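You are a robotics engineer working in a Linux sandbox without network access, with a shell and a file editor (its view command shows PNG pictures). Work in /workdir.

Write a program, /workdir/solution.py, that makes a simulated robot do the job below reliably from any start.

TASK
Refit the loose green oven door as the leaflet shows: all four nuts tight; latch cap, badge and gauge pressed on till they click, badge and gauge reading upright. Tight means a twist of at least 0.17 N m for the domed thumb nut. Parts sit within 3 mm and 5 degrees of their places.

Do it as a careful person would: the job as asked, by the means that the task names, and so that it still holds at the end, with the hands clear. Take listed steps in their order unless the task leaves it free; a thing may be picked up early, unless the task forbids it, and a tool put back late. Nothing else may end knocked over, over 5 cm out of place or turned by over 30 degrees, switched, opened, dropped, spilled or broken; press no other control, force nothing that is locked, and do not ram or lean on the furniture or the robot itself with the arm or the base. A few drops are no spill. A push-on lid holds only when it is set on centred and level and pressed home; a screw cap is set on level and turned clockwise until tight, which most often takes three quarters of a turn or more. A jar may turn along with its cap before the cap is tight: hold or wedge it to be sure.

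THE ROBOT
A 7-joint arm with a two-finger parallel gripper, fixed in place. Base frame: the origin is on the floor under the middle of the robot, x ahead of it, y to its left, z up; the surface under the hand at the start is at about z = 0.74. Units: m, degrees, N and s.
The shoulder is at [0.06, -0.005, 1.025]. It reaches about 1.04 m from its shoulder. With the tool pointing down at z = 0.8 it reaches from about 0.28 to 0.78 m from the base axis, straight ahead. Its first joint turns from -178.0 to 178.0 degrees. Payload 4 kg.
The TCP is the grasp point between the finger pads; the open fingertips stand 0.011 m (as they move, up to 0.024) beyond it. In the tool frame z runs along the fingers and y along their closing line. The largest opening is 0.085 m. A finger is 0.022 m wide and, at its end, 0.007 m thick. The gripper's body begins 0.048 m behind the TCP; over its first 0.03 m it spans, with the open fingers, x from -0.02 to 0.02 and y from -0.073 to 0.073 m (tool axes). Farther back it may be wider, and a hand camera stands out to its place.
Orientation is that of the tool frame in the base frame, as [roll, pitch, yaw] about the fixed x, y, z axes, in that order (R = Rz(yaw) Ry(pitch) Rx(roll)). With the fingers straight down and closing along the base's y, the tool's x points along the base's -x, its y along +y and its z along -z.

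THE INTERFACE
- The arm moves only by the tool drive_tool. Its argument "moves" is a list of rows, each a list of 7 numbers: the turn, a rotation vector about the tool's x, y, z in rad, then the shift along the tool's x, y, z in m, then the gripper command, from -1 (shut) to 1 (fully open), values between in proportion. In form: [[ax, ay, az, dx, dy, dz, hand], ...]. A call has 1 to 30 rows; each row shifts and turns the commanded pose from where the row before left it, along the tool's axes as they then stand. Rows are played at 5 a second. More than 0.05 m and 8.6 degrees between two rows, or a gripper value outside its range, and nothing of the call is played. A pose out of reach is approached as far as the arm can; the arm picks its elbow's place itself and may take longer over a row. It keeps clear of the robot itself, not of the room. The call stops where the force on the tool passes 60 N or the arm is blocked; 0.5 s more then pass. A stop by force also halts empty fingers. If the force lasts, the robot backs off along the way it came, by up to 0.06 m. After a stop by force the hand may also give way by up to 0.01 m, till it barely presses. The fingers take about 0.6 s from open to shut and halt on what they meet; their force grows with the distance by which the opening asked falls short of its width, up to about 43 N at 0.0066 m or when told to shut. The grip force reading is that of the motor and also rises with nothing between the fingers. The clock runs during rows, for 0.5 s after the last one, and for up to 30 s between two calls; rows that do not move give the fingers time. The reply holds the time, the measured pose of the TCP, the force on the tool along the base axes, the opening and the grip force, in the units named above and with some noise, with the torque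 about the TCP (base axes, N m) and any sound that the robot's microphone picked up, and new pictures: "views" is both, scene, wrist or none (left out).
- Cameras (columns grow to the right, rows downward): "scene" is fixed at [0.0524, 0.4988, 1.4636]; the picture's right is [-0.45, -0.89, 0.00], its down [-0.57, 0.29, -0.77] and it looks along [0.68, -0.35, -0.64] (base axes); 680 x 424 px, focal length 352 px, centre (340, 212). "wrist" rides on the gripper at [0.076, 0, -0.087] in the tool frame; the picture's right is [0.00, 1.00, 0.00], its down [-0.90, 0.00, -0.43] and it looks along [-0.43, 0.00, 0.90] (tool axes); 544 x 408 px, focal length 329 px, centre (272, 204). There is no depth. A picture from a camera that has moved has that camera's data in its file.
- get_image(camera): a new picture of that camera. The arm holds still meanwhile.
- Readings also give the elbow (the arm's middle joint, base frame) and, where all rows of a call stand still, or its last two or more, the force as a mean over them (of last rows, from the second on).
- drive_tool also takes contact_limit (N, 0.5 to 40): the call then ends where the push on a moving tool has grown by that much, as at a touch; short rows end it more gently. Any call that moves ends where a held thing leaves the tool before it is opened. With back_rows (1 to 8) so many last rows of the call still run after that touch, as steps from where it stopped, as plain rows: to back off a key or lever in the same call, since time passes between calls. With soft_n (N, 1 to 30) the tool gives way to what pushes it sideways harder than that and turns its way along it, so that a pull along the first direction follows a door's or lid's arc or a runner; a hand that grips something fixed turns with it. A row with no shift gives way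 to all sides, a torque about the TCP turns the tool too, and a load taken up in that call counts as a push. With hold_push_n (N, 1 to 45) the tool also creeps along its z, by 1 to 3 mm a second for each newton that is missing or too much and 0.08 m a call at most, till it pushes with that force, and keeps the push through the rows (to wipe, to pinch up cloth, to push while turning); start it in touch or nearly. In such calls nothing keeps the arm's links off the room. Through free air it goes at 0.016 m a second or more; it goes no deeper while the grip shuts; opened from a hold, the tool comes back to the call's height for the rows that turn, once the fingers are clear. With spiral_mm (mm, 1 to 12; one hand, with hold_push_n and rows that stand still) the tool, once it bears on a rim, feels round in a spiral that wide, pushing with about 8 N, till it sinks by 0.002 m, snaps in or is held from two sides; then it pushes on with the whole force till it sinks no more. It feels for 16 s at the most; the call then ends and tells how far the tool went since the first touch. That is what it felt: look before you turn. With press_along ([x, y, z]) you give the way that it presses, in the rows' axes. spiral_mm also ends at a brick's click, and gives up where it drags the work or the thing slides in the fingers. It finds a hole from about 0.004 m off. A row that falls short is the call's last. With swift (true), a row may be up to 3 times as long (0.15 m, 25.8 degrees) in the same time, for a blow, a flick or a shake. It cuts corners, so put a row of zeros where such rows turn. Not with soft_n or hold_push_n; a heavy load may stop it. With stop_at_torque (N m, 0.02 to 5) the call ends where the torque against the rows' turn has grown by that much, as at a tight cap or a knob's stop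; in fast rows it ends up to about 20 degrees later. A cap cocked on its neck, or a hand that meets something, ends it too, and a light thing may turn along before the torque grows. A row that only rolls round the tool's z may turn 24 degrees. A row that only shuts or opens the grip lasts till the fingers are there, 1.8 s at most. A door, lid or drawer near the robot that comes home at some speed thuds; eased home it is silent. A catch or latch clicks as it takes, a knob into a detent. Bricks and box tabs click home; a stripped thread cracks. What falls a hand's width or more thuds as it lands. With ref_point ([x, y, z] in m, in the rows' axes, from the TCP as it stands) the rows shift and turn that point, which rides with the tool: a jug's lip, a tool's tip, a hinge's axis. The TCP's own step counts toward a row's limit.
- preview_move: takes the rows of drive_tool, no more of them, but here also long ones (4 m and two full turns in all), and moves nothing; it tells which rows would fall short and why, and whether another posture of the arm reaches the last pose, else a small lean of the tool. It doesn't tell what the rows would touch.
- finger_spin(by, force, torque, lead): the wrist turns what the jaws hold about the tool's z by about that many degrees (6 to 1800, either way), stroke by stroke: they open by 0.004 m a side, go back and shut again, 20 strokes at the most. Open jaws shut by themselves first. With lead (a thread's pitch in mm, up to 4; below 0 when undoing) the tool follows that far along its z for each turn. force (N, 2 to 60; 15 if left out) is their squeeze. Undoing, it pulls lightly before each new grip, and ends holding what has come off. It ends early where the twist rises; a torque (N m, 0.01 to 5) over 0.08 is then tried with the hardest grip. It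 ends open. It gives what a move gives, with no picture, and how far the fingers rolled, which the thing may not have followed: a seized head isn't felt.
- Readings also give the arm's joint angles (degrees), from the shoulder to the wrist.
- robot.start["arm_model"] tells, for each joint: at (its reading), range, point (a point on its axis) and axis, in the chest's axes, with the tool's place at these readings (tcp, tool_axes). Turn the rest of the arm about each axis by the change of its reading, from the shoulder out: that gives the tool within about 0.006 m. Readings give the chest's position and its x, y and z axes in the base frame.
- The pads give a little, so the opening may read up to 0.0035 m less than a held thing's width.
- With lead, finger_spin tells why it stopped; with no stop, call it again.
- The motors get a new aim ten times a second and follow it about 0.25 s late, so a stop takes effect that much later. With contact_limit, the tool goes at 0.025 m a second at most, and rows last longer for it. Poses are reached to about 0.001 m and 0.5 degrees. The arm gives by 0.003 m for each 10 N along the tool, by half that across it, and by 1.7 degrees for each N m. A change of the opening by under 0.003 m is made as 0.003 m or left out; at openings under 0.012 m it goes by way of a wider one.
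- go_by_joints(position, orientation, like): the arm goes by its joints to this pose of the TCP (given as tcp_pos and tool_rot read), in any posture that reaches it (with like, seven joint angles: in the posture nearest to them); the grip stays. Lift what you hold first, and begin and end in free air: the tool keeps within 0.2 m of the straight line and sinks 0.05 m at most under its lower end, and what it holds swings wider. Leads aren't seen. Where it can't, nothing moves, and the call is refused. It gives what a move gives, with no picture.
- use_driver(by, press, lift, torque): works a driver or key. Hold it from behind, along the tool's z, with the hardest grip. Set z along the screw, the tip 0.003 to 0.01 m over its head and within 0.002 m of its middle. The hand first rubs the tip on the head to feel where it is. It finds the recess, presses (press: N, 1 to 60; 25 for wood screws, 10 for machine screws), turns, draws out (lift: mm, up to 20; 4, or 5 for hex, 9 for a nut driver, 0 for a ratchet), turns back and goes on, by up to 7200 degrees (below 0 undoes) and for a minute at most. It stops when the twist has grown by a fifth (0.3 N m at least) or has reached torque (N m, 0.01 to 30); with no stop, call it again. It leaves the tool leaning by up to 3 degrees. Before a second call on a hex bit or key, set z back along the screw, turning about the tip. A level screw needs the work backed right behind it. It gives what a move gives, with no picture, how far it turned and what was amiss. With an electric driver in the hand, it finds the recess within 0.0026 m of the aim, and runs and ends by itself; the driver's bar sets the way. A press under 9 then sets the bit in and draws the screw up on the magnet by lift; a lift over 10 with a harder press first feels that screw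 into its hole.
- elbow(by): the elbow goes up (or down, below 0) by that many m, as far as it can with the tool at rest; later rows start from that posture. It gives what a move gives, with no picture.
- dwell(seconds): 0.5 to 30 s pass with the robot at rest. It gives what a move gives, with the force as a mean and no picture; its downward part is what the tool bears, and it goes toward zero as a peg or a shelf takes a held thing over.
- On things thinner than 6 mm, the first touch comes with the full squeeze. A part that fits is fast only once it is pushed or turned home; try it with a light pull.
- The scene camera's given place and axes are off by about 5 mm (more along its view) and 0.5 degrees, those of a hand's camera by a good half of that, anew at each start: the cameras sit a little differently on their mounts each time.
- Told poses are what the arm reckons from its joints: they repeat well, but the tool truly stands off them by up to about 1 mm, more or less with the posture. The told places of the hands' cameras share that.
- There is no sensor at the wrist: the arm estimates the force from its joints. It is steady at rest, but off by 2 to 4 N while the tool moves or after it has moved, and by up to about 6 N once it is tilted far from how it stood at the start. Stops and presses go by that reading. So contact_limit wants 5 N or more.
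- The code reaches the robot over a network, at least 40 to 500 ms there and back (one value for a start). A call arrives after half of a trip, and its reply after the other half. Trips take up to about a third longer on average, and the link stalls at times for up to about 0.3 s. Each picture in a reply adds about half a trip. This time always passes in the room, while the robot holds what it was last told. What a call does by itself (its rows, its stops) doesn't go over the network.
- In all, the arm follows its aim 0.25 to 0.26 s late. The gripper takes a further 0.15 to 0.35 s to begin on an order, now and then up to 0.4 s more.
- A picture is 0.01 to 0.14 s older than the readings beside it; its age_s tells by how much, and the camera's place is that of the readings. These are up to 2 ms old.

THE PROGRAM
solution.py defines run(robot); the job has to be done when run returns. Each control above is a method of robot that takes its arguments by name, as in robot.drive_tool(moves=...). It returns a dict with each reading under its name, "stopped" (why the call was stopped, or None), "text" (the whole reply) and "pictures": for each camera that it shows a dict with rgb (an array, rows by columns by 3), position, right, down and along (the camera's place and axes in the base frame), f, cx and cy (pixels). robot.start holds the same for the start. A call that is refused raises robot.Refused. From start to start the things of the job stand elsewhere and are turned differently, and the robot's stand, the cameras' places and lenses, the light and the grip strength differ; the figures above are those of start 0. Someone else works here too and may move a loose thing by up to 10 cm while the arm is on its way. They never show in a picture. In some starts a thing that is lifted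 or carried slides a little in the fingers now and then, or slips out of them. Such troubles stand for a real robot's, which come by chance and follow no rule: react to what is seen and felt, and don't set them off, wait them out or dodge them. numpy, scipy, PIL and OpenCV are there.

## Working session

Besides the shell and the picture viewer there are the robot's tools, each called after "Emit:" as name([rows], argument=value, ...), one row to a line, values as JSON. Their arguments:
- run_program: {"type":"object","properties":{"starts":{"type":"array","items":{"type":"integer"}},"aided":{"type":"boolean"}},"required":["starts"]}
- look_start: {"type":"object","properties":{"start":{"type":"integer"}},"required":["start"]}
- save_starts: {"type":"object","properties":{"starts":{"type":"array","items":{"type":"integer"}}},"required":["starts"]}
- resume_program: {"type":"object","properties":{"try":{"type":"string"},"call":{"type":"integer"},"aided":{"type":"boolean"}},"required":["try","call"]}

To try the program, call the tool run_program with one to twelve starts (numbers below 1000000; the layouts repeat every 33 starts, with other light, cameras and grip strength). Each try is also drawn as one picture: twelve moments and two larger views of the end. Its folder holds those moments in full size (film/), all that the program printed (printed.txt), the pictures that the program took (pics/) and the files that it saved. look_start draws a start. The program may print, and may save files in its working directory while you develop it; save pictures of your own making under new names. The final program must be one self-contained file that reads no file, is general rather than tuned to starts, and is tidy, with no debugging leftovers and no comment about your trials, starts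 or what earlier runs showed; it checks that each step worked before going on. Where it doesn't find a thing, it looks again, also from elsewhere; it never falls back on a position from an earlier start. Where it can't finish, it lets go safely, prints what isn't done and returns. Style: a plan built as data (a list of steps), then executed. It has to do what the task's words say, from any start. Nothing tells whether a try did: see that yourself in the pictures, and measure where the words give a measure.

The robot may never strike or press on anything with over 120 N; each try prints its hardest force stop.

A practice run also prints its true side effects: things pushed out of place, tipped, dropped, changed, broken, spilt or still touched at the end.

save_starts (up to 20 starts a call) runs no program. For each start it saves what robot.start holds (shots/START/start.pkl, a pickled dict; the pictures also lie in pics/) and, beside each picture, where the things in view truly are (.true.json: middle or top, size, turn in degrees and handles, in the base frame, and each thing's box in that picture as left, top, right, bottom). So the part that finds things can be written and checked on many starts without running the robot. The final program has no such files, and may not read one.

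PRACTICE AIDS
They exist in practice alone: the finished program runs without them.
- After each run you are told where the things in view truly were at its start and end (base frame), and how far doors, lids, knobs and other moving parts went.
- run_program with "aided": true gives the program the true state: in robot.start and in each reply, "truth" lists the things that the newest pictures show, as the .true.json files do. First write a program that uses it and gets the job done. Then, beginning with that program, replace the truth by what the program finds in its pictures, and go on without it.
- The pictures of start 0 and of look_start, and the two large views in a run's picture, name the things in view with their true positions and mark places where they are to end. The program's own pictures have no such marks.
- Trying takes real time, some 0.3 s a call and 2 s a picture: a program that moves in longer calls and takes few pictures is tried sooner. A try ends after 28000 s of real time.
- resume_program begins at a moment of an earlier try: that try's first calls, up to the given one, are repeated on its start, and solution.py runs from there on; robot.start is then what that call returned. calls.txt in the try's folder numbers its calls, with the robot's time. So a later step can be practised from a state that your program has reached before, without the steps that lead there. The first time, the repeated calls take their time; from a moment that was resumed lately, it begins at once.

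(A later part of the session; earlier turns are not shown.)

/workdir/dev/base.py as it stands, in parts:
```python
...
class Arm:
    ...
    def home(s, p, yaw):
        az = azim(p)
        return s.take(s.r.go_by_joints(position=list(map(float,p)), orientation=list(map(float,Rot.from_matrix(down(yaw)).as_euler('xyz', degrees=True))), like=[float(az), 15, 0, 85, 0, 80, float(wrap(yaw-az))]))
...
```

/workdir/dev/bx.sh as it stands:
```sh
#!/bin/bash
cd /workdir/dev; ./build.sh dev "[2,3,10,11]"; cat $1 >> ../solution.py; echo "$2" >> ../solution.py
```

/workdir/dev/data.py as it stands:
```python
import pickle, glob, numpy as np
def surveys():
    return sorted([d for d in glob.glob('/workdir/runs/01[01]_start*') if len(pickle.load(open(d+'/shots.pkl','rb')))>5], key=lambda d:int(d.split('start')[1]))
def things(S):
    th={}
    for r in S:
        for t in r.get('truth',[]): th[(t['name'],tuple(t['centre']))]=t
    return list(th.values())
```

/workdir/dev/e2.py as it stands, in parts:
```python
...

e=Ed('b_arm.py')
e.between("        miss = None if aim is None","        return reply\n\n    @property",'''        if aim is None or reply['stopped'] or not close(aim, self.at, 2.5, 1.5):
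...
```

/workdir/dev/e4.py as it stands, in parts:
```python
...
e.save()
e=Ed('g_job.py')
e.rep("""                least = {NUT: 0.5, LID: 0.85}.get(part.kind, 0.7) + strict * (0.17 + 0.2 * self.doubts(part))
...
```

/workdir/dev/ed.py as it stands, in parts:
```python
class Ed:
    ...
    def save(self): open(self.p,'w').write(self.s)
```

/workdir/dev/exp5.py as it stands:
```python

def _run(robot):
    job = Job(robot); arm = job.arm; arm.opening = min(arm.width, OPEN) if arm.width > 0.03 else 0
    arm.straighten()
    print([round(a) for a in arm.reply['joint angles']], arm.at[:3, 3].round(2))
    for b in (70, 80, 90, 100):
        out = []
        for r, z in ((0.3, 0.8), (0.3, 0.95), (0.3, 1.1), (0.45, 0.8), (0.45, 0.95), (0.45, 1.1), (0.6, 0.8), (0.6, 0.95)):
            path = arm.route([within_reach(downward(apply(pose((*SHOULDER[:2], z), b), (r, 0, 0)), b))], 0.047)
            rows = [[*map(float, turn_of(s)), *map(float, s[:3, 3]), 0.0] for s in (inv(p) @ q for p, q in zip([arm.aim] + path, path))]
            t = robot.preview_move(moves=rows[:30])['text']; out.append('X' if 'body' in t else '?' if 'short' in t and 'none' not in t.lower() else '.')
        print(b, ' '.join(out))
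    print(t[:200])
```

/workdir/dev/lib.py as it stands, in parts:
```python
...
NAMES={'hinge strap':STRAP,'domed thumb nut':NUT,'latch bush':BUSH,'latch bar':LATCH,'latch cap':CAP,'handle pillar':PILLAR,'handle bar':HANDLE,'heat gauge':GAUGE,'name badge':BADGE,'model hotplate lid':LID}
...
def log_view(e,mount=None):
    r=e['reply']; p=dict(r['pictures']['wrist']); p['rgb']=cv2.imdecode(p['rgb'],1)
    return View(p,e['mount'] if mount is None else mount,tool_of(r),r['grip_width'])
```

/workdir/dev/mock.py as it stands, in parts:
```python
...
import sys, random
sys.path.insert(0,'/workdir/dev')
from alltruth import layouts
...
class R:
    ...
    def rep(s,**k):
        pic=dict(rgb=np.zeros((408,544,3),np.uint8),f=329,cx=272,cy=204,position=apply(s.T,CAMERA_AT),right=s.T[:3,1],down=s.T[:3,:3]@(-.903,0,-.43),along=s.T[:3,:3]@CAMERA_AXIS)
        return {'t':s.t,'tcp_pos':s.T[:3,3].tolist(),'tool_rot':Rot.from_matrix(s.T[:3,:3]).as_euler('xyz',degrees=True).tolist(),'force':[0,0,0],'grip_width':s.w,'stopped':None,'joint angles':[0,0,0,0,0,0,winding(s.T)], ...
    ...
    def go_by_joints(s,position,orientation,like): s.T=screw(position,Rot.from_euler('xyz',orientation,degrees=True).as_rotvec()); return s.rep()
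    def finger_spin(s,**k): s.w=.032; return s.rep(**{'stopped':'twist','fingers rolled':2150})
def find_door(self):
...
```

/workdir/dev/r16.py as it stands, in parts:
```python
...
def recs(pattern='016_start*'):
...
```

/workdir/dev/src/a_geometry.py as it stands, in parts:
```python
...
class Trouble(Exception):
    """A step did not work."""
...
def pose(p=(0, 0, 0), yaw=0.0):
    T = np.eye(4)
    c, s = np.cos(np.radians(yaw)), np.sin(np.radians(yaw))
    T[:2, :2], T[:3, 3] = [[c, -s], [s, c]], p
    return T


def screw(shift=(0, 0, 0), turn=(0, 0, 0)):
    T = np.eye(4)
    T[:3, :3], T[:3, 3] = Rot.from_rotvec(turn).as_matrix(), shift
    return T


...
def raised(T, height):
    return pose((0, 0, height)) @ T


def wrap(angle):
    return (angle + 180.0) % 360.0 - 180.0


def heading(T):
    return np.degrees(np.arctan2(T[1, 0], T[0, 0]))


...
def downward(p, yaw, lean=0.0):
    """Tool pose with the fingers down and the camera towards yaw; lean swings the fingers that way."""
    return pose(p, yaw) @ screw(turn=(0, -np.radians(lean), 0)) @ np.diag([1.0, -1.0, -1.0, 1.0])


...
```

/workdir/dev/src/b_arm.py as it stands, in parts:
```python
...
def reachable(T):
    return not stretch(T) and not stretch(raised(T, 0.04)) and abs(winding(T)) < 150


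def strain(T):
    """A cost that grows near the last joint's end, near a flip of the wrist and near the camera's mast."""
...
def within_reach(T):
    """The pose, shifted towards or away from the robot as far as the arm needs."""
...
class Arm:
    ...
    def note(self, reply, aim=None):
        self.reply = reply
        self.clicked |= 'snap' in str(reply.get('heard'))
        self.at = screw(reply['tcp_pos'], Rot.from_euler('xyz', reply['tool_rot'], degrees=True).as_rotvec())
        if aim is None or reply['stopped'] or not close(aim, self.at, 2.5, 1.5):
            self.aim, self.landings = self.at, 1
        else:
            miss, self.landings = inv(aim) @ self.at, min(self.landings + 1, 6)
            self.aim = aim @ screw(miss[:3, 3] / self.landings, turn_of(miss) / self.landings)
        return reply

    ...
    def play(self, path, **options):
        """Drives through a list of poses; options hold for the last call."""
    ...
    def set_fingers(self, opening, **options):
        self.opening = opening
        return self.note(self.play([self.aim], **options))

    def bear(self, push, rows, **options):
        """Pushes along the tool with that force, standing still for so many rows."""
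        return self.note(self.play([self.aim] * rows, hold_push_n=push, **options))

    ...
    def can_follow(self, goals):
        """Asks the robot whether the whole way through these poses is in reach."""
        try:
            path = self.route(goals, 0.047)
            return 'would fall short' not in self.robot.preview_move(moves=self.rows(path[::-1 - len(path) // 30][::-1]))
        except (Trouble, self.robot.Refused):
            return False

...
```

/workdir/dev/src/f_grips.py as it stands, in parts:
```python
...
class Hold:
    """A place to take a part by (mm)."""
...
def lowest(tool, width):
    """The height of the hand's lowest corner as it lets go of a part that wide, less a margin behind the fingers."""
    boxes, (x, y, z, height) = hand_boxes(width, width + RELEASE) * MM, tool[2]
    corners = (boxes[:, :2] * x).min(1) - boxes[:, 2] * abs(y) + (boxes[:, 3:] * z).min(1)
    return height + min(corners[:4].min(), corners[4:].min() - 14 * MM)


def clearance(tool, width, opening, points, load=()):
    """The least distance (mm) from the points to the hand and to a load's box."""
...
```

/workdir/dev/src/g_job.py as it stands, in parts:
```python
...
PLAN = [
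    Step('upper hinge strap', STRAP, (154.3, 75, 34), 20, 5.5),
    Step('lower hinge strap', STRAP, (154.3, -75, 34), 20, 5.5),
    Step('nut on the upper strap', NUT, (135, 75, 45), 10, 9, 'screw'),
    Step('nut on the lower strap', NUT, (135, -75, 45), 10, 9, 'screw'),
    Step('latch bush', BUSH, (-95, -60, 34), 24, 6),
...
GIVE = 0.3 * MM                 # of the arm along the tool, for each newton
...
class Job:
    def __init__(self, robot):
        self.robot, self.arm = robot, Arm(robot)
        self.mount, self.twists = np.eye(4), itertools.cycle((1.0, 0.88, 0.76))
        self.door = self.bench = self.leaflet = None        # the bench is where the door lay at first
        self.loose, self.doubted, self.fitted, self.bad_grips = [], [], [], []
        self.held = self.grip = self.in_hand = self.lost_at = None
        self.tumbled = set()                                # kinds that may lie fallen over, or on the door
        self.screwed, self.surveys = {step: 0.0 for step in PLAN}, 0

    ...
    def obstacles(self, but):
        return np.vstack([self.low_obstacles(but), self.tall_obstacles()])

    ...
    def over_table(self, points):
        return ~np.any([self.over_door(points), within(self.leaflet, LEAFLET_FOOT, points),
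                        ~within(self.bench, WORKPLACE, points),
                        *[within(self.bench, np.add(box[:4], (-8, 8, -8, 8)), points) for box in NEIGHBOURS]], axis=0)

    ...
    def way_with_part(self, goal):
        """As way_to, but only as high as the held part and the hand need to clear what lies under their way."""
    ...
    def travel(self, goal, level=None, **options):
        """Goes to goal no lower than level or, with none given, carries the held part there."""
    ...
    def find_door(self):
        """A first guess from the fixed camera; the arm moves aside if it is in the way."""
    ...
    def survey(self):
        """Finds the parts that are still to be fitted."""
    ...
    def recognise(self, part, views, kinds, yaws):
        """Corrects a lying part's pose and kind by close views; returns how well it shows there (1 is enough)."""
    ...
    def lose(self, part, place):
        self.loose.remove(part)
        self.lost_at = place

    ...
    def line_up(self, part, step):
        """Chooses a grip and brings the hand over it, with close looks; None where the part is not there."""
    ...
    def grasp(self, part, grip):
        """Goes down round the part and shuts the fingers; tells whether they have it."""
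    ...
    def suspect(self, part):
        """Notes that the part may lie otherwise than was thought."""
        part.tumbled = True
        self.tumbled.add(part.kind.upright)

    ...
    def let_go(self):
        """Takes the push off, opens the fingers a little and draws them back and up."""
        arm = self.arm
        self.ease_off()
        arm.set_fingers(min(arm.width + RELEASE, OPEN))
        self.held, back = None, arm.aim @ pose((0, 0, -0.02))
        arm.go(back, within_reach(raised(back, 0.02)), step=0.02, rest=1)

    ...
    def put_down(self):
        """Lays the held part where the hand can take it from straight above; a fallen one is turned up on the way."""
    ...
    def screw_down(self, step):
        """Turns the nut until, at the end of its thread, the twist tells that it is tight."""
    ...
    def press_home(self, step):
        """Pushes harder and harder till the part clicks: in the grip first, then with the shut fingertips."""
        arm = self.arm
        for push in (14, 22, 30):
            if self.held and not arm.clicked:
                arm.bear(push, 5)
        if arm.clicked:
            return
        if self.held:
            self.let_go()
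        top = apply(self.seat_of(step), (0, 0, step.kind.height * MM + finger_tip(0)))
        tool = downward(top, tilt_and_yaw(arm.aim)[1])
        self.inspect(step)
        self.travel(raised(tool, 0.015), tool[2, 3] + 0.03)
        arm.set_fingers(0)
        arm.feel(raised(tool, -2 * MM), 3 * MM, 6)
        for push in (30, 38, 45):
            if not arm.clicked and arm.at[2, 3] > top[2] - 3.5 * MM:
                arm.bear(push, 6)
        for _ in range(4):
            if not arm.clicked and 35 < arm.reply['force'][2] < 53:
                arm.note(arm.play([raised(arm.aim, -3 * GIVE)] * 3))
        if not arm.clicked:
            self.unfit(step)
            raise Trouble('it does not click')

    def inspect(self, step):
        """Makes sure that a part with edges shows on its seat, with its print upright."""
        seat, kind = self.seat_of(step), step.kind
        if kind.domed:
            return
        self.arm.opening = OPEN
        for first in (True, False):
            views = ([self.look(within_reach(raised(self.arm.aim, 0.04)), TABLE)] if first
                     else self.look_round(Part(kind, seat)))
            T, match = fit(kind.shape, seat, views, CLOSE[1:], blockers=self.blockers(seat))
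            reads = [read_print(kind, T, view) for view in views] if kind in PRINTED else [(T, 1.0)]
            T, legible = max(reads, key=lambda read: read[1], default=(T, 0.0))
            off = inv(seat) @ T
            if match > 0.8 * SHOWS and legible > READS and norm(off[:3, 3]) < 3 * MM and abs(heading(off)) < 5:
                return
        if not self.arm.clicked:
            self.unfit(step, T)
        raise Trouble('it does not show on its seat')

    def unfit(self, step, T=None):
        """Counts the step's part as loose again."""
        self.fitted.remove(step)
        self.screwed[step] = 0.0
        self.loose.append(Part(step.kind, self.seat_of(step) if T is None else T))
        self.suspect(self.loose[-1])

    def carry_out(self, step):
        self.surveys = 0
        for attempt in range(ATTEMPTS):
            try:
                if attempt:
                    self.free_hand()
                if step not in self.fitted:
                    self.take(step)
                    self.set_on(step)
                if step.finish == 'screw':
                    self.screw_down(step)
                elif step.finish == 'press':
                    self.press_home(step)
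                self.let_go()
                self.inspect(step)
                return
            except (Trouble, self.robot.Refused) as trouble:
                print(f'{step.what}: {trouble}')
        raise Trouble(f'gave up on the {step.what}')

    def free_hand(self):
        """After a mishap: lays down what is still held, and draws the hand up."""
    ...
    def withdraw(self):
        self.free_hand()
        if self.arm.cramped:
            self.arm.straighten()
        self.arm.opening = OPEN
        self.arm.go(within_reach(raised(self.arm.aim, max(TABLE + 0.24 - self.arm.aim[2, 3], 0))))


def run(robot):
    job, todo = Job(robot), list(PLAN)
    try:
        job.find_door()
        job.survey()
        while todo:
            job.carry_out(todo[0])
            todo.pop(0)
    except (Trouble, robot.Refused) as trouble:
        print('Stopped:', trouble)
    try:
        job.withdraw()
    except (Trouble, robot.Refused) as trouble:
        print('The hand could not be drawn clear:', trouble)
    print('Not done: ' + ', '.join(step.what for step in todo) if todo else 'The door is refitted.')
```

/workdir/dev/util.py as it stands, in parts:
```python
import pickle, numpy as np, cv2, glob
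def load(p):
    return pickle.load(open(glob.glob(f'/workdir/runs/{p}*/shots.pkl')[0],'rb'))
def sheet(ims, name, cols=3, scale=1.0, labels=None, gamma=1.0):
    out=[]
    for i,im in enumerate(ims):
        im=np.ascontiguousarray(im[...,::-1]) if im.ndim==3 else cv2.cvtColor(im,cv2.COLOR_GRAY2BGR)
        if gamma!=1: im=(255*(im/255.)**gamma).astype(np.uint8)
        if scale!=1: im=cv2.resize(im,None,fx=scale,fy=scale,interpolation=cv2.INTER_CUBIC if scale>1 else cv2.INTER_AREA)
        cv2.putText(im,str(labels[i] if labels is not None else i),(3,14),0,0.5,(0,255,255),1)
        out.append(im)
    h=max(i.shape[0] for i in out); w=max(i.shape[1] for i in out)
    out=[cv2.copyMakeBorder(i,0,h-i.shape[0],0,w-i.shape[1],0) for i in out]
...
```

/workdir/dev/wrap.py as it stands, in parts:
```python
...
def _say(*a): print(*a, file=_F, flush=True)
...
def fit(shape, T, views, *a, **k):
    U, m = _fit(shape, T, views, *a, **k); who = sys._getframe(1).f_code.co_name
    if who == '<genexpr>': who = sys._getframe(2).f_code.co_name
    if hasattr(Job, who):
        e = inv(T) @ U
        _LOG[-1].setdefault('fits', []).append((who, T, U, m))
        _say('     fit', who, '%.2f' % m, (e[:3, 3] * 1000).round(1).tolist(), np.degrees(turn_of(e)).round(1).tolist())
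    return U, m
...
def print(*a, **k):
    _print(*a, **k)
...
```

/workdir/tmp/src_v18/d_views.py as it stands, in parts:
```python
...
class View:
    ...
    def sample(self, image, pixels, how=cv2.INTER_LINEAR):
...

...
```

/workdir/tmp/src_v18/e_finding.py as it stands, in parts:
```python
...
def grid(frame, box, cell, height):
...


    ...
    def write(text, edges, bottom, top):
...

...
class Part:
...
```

```bash
cd /workdir/dev; cat ed.py | head -30; cat > /tmp/e1.py <<'EOF'
import sys; sys.path.insert(0,'/workdir/dev')
from ed import Ed
Ed('b_arm.py').rep("""        self.reply = reply
        self.clicked |= 'snap' in str(reply.get('heard'))
""","""        self.reply, heard = reply, str(reply.get('heard'))
        if 'snap' in heard or 'pop' in heard:               # a part goes home, or springs out
            self.clicked = heard.rfind('snap') > heard.rfind('pop')
""").save()
Ed('g_job.py').rep("""        for push in (14, 22, 30):
            if self.held and not arm.clicked:
                arm.bear(push, 5)
        if arm.clicked:
            return
        if self.held:
            self.let_go()
        top =""","""        for push in (14, 22, 30):
            if self.held and not arm.clicked:
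                arm.bear(push, 5)
        if self.held:
            self.press_on()
            self.let_go()
        if arm.clicked:
            return
        top =""").rep("""                arm.note(arm.play([raised(arm.aim, -3 * GIVE)] * 3))
        if not arm.clicked:
            self.unfit(step)
            raise Trouble('it does not click')
""","""                arm.note(arm.play([raised(arm.aim, -3 * GIVE)] * 3))
        if not arm.clicked:
            self.unfit(step)
            raise Trouble('it does not click')
        self.press_on()
        self.let_go()
        if not arm.clicked:
            raise Trouble('it has sprung out again')

    def press_on(self):
        \"\"\"After a click, pushes a little harder still, so that the part is right home.\"\"\"
        push = self.arm.reply['force'][2] + 6
        if self.arm.clicked and push < 45:
            self.arm.bear(max(push, 14), 4)
""").rep("""                if step.finish == 'screw':
                    self.screw_down(step)
                elif step.finish == 'press':
                    self.press_home(step)
                self.let_go()
                self.inspect(step)
""","""                if step.finish == 'screw':
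                    self.screw_down(step)
                if step.finish == 'press':
                    self.press_home(step)
                else:
                    self.let_go()
                self.inspect(step)
""").save()
EOF
python /tmp/e1.py; python - <<'EOF'
s=open('/workdir/dev/mock.py').read()
if 'preview_move' not in s:
    s=s.replace("    def finger_spin(","    def preview_move(s,moves):\n        assert len(moves)<=30\n        return {}\n    def finger_spin(")
    open('/workdir/dev/mock.py','w').write(s)
EOF
./build.sh dev "[2,3,10,11]"; cd /workdir/tmp; for l in 0 4 5; do python ../dev/mock.py $l; done
```

```text
class Ed:
    def __init__(self,p): self.p='/workdir/dev/src/'+p; self.s=open(self.p).read()
    def rep(self,a,b,n=1):
        c=self.s.count(a); assert c==n or (n==0 and c),(a,c); self.s=self.s.replace(a,b); return self
    def between(self,a,b,new):
        assert self.s.count(a)==1,(a,self.s.count(a))
        i=self.s.index(a); j=self.s.index(b,i+1) if b else len(self.s); self.s=self.s[:i]+new+self.s[j:]; return self
    def save(self): open(self.p,'w').write(self.s)
1773 ../solution.py
The door is refitted.
The door is refitted.
The door is refitted.
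```

```bash
cd /workdir/dev; cat lib.py; python - <<'EOF'
import pickle
R=pickle.load(open('/workdir/tmp/recs.pkl','rb'))
print(len(R)); r=R[0]; print(r[0],r[1],list(r[2].keys())); print([ (f[0]) for f in r[2].get('fits',[])]); 
import collections
print(collections.Counter(x[0][:3] for x in R))
EOF
cat t_grip.py | head -30; ls /workdir/runs | tail -30 | tr '\n' ' '
```

```text
import glob
for f in sorted(glob.glob('/workdir/dev/src/*.py')): exec(compile(open(f).read(),f,'exec'))
from util import sheet
from data import *
import time, sys
def tool_of(r): return screw(r['tcp_pos'], Rot.from_euler('xyz', r['tool_rot'], degrees=True).as_rotvec())
def view_of(r,mount=np.eye(4)): return View(r['pictures']['wrist'],mount,tool_of(r),r['grip_width'])
NAMES={'hinge strap':STRAP,'domed thumb nut':NUT,'latch bush':BUSH,'latch bar':LATCH,'latch cap':CAP,'handle pillar':PILLAR,'handle bar':HANDLE,'heat gauge':GAUGE,'name badge':BADGE,'model hotplate lid':LID}
def true_pose(t): return pose((*t['centre'][:2],t['foot_top_z'][0]),t['yaw'])
def overlay(v,items,box=None,scale=3,pad=15,gamma=0.85,mask=False):
    uv=np.vstack([v.edges(s,T)[1] for s,T in items]+[np.zeros((0,2))])
    if box is None:
        if not len(uv): return np.zeros((10,10,3),np.uint8)
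        box=np.r_[uv.min(0)-pad,uv.max(0)+pad]
    x0,y0,x1,y1=np.clip(np.array(box).astype(int),0,[543,407,544,408])
    rgb=v.rgb.copy()
    if mask: rgb[cv2.dilate(v.free,None)>v.free]=(0,255,255)
    im=cv2.resize((255*(rgb[y0:y1,x0:x1].clip(0,255)/255.)**gamma).astype(np.uint8),None,fx=scale,fy=scale,interpolation=cv2.INTER_CUBIC)
    for q in ((uv-[x0,y0]+.5)*scale-.5): cv2.circle(im,(int(q[0]*16),int(q[1]*16)),8,(255,0,255),-1,cv2.LINE_AA,4)
    return im
def load_log(d):
    L=pickle.load(open(glob.glob(f'/workdir/runs/{d}')[0]+'/log.pkl','rb')); return L
def log_view(e,mount=None):
    r=e['reply']; p=dict(r['pictures']['wrist']); p['rgb']=cv2.imdecode(p['rgb'],1)
    return View(p,e['mount'] if mount is None else mount,tool_of(r),r['grip_width'])
796
012_start4 14 ['name', 'kw', 'reply', 'where', 'step', 'door', 'mount', 'in_hand', 'loose', 'fits']
['recognise']
Counter({'025': 180, '015': 150, '013': 142, '014': 128, '016': 98, '024': 82, '012': 16})
import sys,pickle,os; sys.path.insert(0,'/workdir/dev')
os.environ['OMP_NUM_THREADS']='1'
from lib import *
from multiprocessing import Pool
cv2.setNumThreads(1)
S=pickle.load(open('/workdir/tmp/grips.pkl','rb'))
def one(s):
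    name,i,e,t=s; kind=PLAN[e['step']].kind; view=log_view(e); T=view.tool@e['in_hand']
    square = pose(yaw=0 if kind.length else tilt_and_yaw(view.tool)[1] - heading(T))
    out=[]
    for sink in (0,3):
        fits=[fit(kind.shape, T @ square @ pose((slide * MM, 0, -sink*MM)), [view], CLOSE[1:], np.array([2, 200, 2000, FIXED, FIXED, 1])) for slide in (0, -5, 5, -10, 10)]
        found, match = max(fits, key=lambda one: one[1] - 5 * norm(one[0][:2, 3] - T[:2, 3]))
        U=found@inv(square); pr=read_print(kind,U,view)[1] if kind in (GAUGE,BADGE) else 0
        c=apply(U,(0,0,kind.height/2*MM)); err=(np.array(t['centre'])-c)@view.tool[:3,:3]*1000*(1,1,-1)
        out+=[match,pr,err[0],err[2],norm(U[:2,3]-T[:2,3])*1000]
    return name,i,kind.name,t['tilt'],*out
with Pool(os.cpu_count()) as p: rows=p.map(one,S)
rows=[r for r in rows if not 8<r[3]<170]
for k in sorted({r[2] for r in rows}):
    a=np.array([r[4:] for r in rows if r[2]==k],float); n=abs(a[:,3])<1.6
    print(k,len(a),'gain of sunk when not sunk',np.percentile((a[:,5]-a[:,0])[n],[50,90,100]).round(2),'ex',np.percentile(a[n,2],[0,5,50,95,100]).round(1),'print',np.percentile(a[n,1],[0,10,50]).round(2))
for r in rows:
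    if abs(r[7])>=1.6 or r[9]-r[4]>0.06 or (r[2] in('gauge','badge') and r[5]<0.55): print(r[0],r[1],r[2],'tilt %d | m %.2f pr %.2f ex %.1f ez %.1f d %.1f | m %.2f pr %.2f ex %.1f ez %.1f d %.1f'%r[3:])
020_start205 021_start205 022_start209 023_start209 024_start212 024_start213 024_start214 024_start215 024_start216 024_start217 024_start218 024_start219 024_start220 024_start221 024_start222 024_start223 025_start301 025_start302 025_start304 025_start306 025_start307 025_start308 025_start309 025_start310 025_start315 025_start316 025_start319 025_start329 026_start310 027_start310 
```

```bash
cd /workdir/dev; cat > t_shift.py <<'EOF'
import sys,pickle,os; sys.path.insert(0,'/workdir/dev')
os.environ['OMP_NUM_THREADS']='1'
from lib import *
from multiprocessing import Pool
import random
cv2.setNumThreads(1)
S=pickle.load(open('/workdir/tmp/recs.pkl','rb'))
BY={k.name:k for k in KINDS if not k.fallen}
def one(s):
    name,i,e=s
    if e['step'] is None: return
    kind=PLAN[e['step']].kind
    if not (kind.length>50 or kind is GAUGE): return
    who,T,U,m=e['fits'][0]
    tr=[t for t in e['reply'].get('truth',[]) if NAMES.get(t['name']) is kind]
    if not tr: return
    t=min(tr,key=lambda t:norm(np.array(t['centre'][:2])-T[:2,3]))
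    job=Job.__new__(Job); job.door=e['door']; job.held=None; job.doubted=[]; job.fitted=PLAN[:e['step']]
    view=log_view(e); rng=random.Random(i); out=[]
    for shift in (0,rng.choice([-45,-35,-25,25,35,45])):
        part=Part(kind,T@pose((shift*MM,0,0)))
        job.loose=[Part(BY[n],P) for n,P in e['loose'] if norm(P[:2,3]-T[:2,3])>0.012]+[part]
        t0=time.time(); ok=job.recognise(part,[view],[kind],(0,180) if kind is HANDLE else (0,))
        err=norm(part.pose[:2,3]-t['centre'][:2])*1000; dy=wrap(heading(part.pose)-t['yaw'])
        out+=[ok,err,dy,time.time()-t0]
    return (name,i,kind.name,t['tilt'],norm(T[:2,3]-t['centre'][:2])*1000,m,*out)
with Pool(2) as p: rows=[r for r in p.map(one,S,4) if r]
pickle.dump(rows,open('/workdir/tmp/shift.pkl','wb'))
for k in sorted({r[2] for r in rows}):
    a=np.array([r[3:] for r in rows if r[2]==k and r[3]<8],float); near=a[:,1]<8
    print(k,len(a),'near',near.sum(),'ok',np.percentile(a[near,3],[0,5,50]).round(2),'err',np.percentile(a[near,4],[50,95,100]).round(1),'| shifted ok',np.percentile(a[near,7],[0,5,50]).round(2),'err',np.percentile(a[near,8],[50,95,100]).round(1),'time %.1f'%a[:,6].mean())
for r in rows:
    if (r[6]>=1 and (r[7]>3 or abs(r[8])>4)) or (r[4]<8 and r[6]<1) or (r[2]!='gauge' and r[10]>=1 and r[11]>3 and r[4]<8): print(r[0],r[1],r[2],'tilt %d off %.0f m %.2f | ok %.2f err %.1f dy %.0f %.0fs | ok %.2f err %.1f dy %.0f %.0fs'%r[3:])
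EOF
time python t_shift.py | cut -c1-170 | head -70
```

```text
badge 122 near 120 ok [2.82 3.38 3.93] err [1.1 2.  2.7] | shifted ok [2.87 3.38 3.93] err [1.  1.8 2.4] time 0.4
handle bar 122 near 122 ok [1.95 2.01 2.4 ] err [1.5 2.4 3. ] | shifted ok [1.95 2.01 2.4 ] err [1.5 2.4 2.9] time 0.5
hinge strap 343 near 339 ok [1.36 1.55 2.16] err [0.9 1.9 3.1] | shifted ok [1.36 1.55 2.16] err [0.9 1.9 3.1] time 0.3
latch bar 209 near 207 ok [1.41 1.79 2.15] err [1.2 1.9 3. ] | shifted ok [0.91 1.74 2.15] err [1.2 2.  8.3] time 0.3
013_start108 26 hinge strap tilt 0 off 4 m 0.51 | ok 1.89 err 3.1 dy 0 0s | ok 1.89 err 3.1 dy 0 0s
014_start160 158 latch bar tilt 0 off 0 m 0.55 | ok 2.05 err 1.7 dy 1 0s | ok 1.05 err 7.6 dy 10 0s
real	4m44.954s
user	9m21.492s
sys	0m0.605s
```

```bash
cd /workdir/dev; cat > /tmp/e2.py <<'EOF'
import sys; sys.path.insert(0,'/workdir/dev')
from ed import Ed
Ed('g_job.py').rep("""        if not self.arm.clicked:
            self.unfit(step, T)
        raise Trouble('it does not show on its seat')
""","""        if not self.arm.clicked:
            self.unfit(step, T)
            raise Trouble('it does not show on its seat')
        self.unsure.append(step)
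""").rep("""        self.loose, self.doubted, self.fitted, self.bad_grips = [], [], [], []
""","""        self.loose, self.doubted, self.bad_grips = [], [], []
        self.fitted, self.unsure = [], []                   # steps; unsure ones have clicked but do not look right
""").rep("""    print('Not done: ' + ', '.join(step.what for step in todo) if todo else 'The door is refitted.')
""","""    for step in job.unsure:
        print(f'The {step.what} has clicked, but does not show upright on its seat.')
    if todo:
        print('Not done:', ', '.join(step.what for step in todo))
    elif not job.unsure:
        print('The door is refitted.')
""").save()
EOF
python /tmp/e2.py
sed -n '1,/^Job.recognise, Job.find/p' exp4.py > exp5.py
cat >> exp5.py <<'EOF'
def _spots(job, rng, door):
    def spots(part, obstacles):
        P = grid(job.bench, (-170, 170, -110, 110) if door else (-400, 400, -170, 260), 15, DOOR_TOP * door).reshape(-1, 3)
        if not door: P = P[job.over_table(P)]
        ob = obstacles[obstacles[:, 2] > P[0, 2] + 0.003]
        gap = cKDTree(ob[:, :2]).query(P[:, :2])[0]; r = norm((P - SHOULDER)[:, :2], axis=1)
        P = P[(gap > min(0.03 + part.kind.length * MM / 3, np.percentile(gap, 85))) & (r < 0.64) & (r > 0.36)]
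        return P[rng.sample(range(len(P)), min(10, len(P)))]
    return spots
def _drop(job, rng, door):
    arm, part = job.arm, job.held; obstacles = job.obstacles(part); options = []
    for spot in _spots(job, rng, door)(part, obstacles):
        for yaw in range(0, 360, 30):
            for roll in (-62, 62):
                tool = pose(spot, yaw) @ screw(turn=(np.radians(roll), 0, 0)) @ downward((0, 0, 0), 0)
                tool = raised(tool, spot[2] + 0.008 - lowest(tool, arm.width + 0.02))
                if reachable(tool) and clearance(tool, arm.width, arm.width + 0.03, obstacles[obstacles[:, 2] > spot[2] + 0.003]) > 12:
                    options.append((strain(tool) + rng.random() * 3, tool))
    for _, tool in sorted(options, key=lambda o: o[0])[:10]:
        if arm.can_follow(job.way_with_part(raised(tool, 0.02))):
            job.travel(raised(tool, 0.02)); arm.go(tool, rest=1); part.pose = pose((*tool[:2, 3], TABLE))
            arm.set_fingers(arm.width + 0.03); job.held = None; back = arm.aim @ pose((0, 0, -0.035))
            arm.go(back, within_reach(raised(back, 0.05)), step=0.02, rest=1)
            return
    raise Trouble('no drop')
def _sabotage(job, step, mode, rng):
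    kind = step.kind; door = rng.random() < 0.25
    if mode == 'drop': stages = [(kind, HOLDS[kind])]
    elif kind is BADGE: stages = [(kind, [Hold(36 * end, 28, 1.5, turn=(0, -105 * end, 0), becomes=BADGE_INVERTED) for end in (1, -1)])]
    else:
        stages = [(kind, [Hold(0, 44, 3, round=True, turn=(0, p, 0), becomes=GAUGE_ON_SIDE) for p in (90, -90)])]
        if mode == 'inv': stages.append((GAUGE_ON_SIDE, [Hold(0, 44, 12, turn=(0, 70, 0), becomes=GAUGE_INVERTED)]))
    part = max([p for p in job.loose if p.kind is kind], key=lambda p: p.score)
    for k, holds in stages:
        keep = HOLDS[k]; HOLDS[k] = holds
        try: grip = job.line_up(part, step)
        finally: HOLDS[k] = keep
        if not grip or not grip.hold.width or not job.grasp(part, grip): return _say('   SAB no grip')
        job.resting_places = _spots(job, rng, door)
        try: _drop(job, rng, door) if mode == 'drop' else job.put_down()
        finally: del job.resting_places
    job.suspect(part); job.lose(part, part.pose[:3, 3] + (rng.uniform(-.03, .03), rng.uniform(-.03, .03), 0))
    _say('   SAB done', mode)
def _run(robot):
    job = Job(robot); job.find_door(); job.survey(); rng = random.Random(int(job.door[0, 3] * 1e5))
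    for k, modes in ((0, ['drop']), (4, [None]), (5, ['drop']), (12, ['side', 'inv', 'drop']), (13, ['inv', 'drop'])):
        step = job.step = PLAN[k]; mode = rng.choice(modes)
        if k == 5 and PLAN[4] not in job.fitted: continue
        _say('==== SAB', k, mode)
        try:
            if mode: _sabotage(job, step, mode, rng)
        except (Trouble, robot.Refused, ValueError) as e:
            _say('   SAB trouble', e)
            try: job.free_hand()
            except Trouble as e: _say('   SAB trouble', e)
        try: job.carry_out(step)
        except Trouble as e: print('FAILED', k, mode, e); job.held = None; job.lost_at = None
    job.withdraw()
EOF
sed -i "s/if who == '<genexpr>': who = sys._getframe(2).f_code.co_name/f = sys._getframe(1)\n    while f.f_code.co_name in ('<genexpr>', '<listcomp>', 'likeliest'): f = f.f_back\n    who = f.f_code.co_name/; s/^    if hasattr(Job, who):/    if hasattr(Job, who) and len(_LOG[-1].get('fits', [])) < 3:/" wrap.py; grep -n -A8 "^def fit" wrap.py; ./bx.sh exp5.py "ATTEMPTS, SURVEYS = 4, 3"; cd /workdir/tmp; python -c "
exec(open('/workdir/solution.py').read())"
```

```text
40:def fit(shape, T, views, *a, **k):
41-    U, m = _fit(shape, T, views, *a, **k); who = sys._getframe(1).f_code.co_name
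42-    f = sys._getframe(1)
43-    while f.f_code.co_name in ('<genexpr>', '<listcomp>', 'likeliest'): f = f.f_back
44-    who = f.f_code.co_name
45-    if hasattr(Job, who) and len(_LOG[-1].get('fits', [])) < 3:
46-        e = inv(T) @ U
47-        _LOG[-1].setdefault('fits', []).append((who, T, U, m))
48-        _say('     fit', who, '%.2f' % m, (e[:3, 3] * 1000).round(1).tolist(), np.degrees(turn_of(e)).round(1).tolist())
1782 ../solution.py
```

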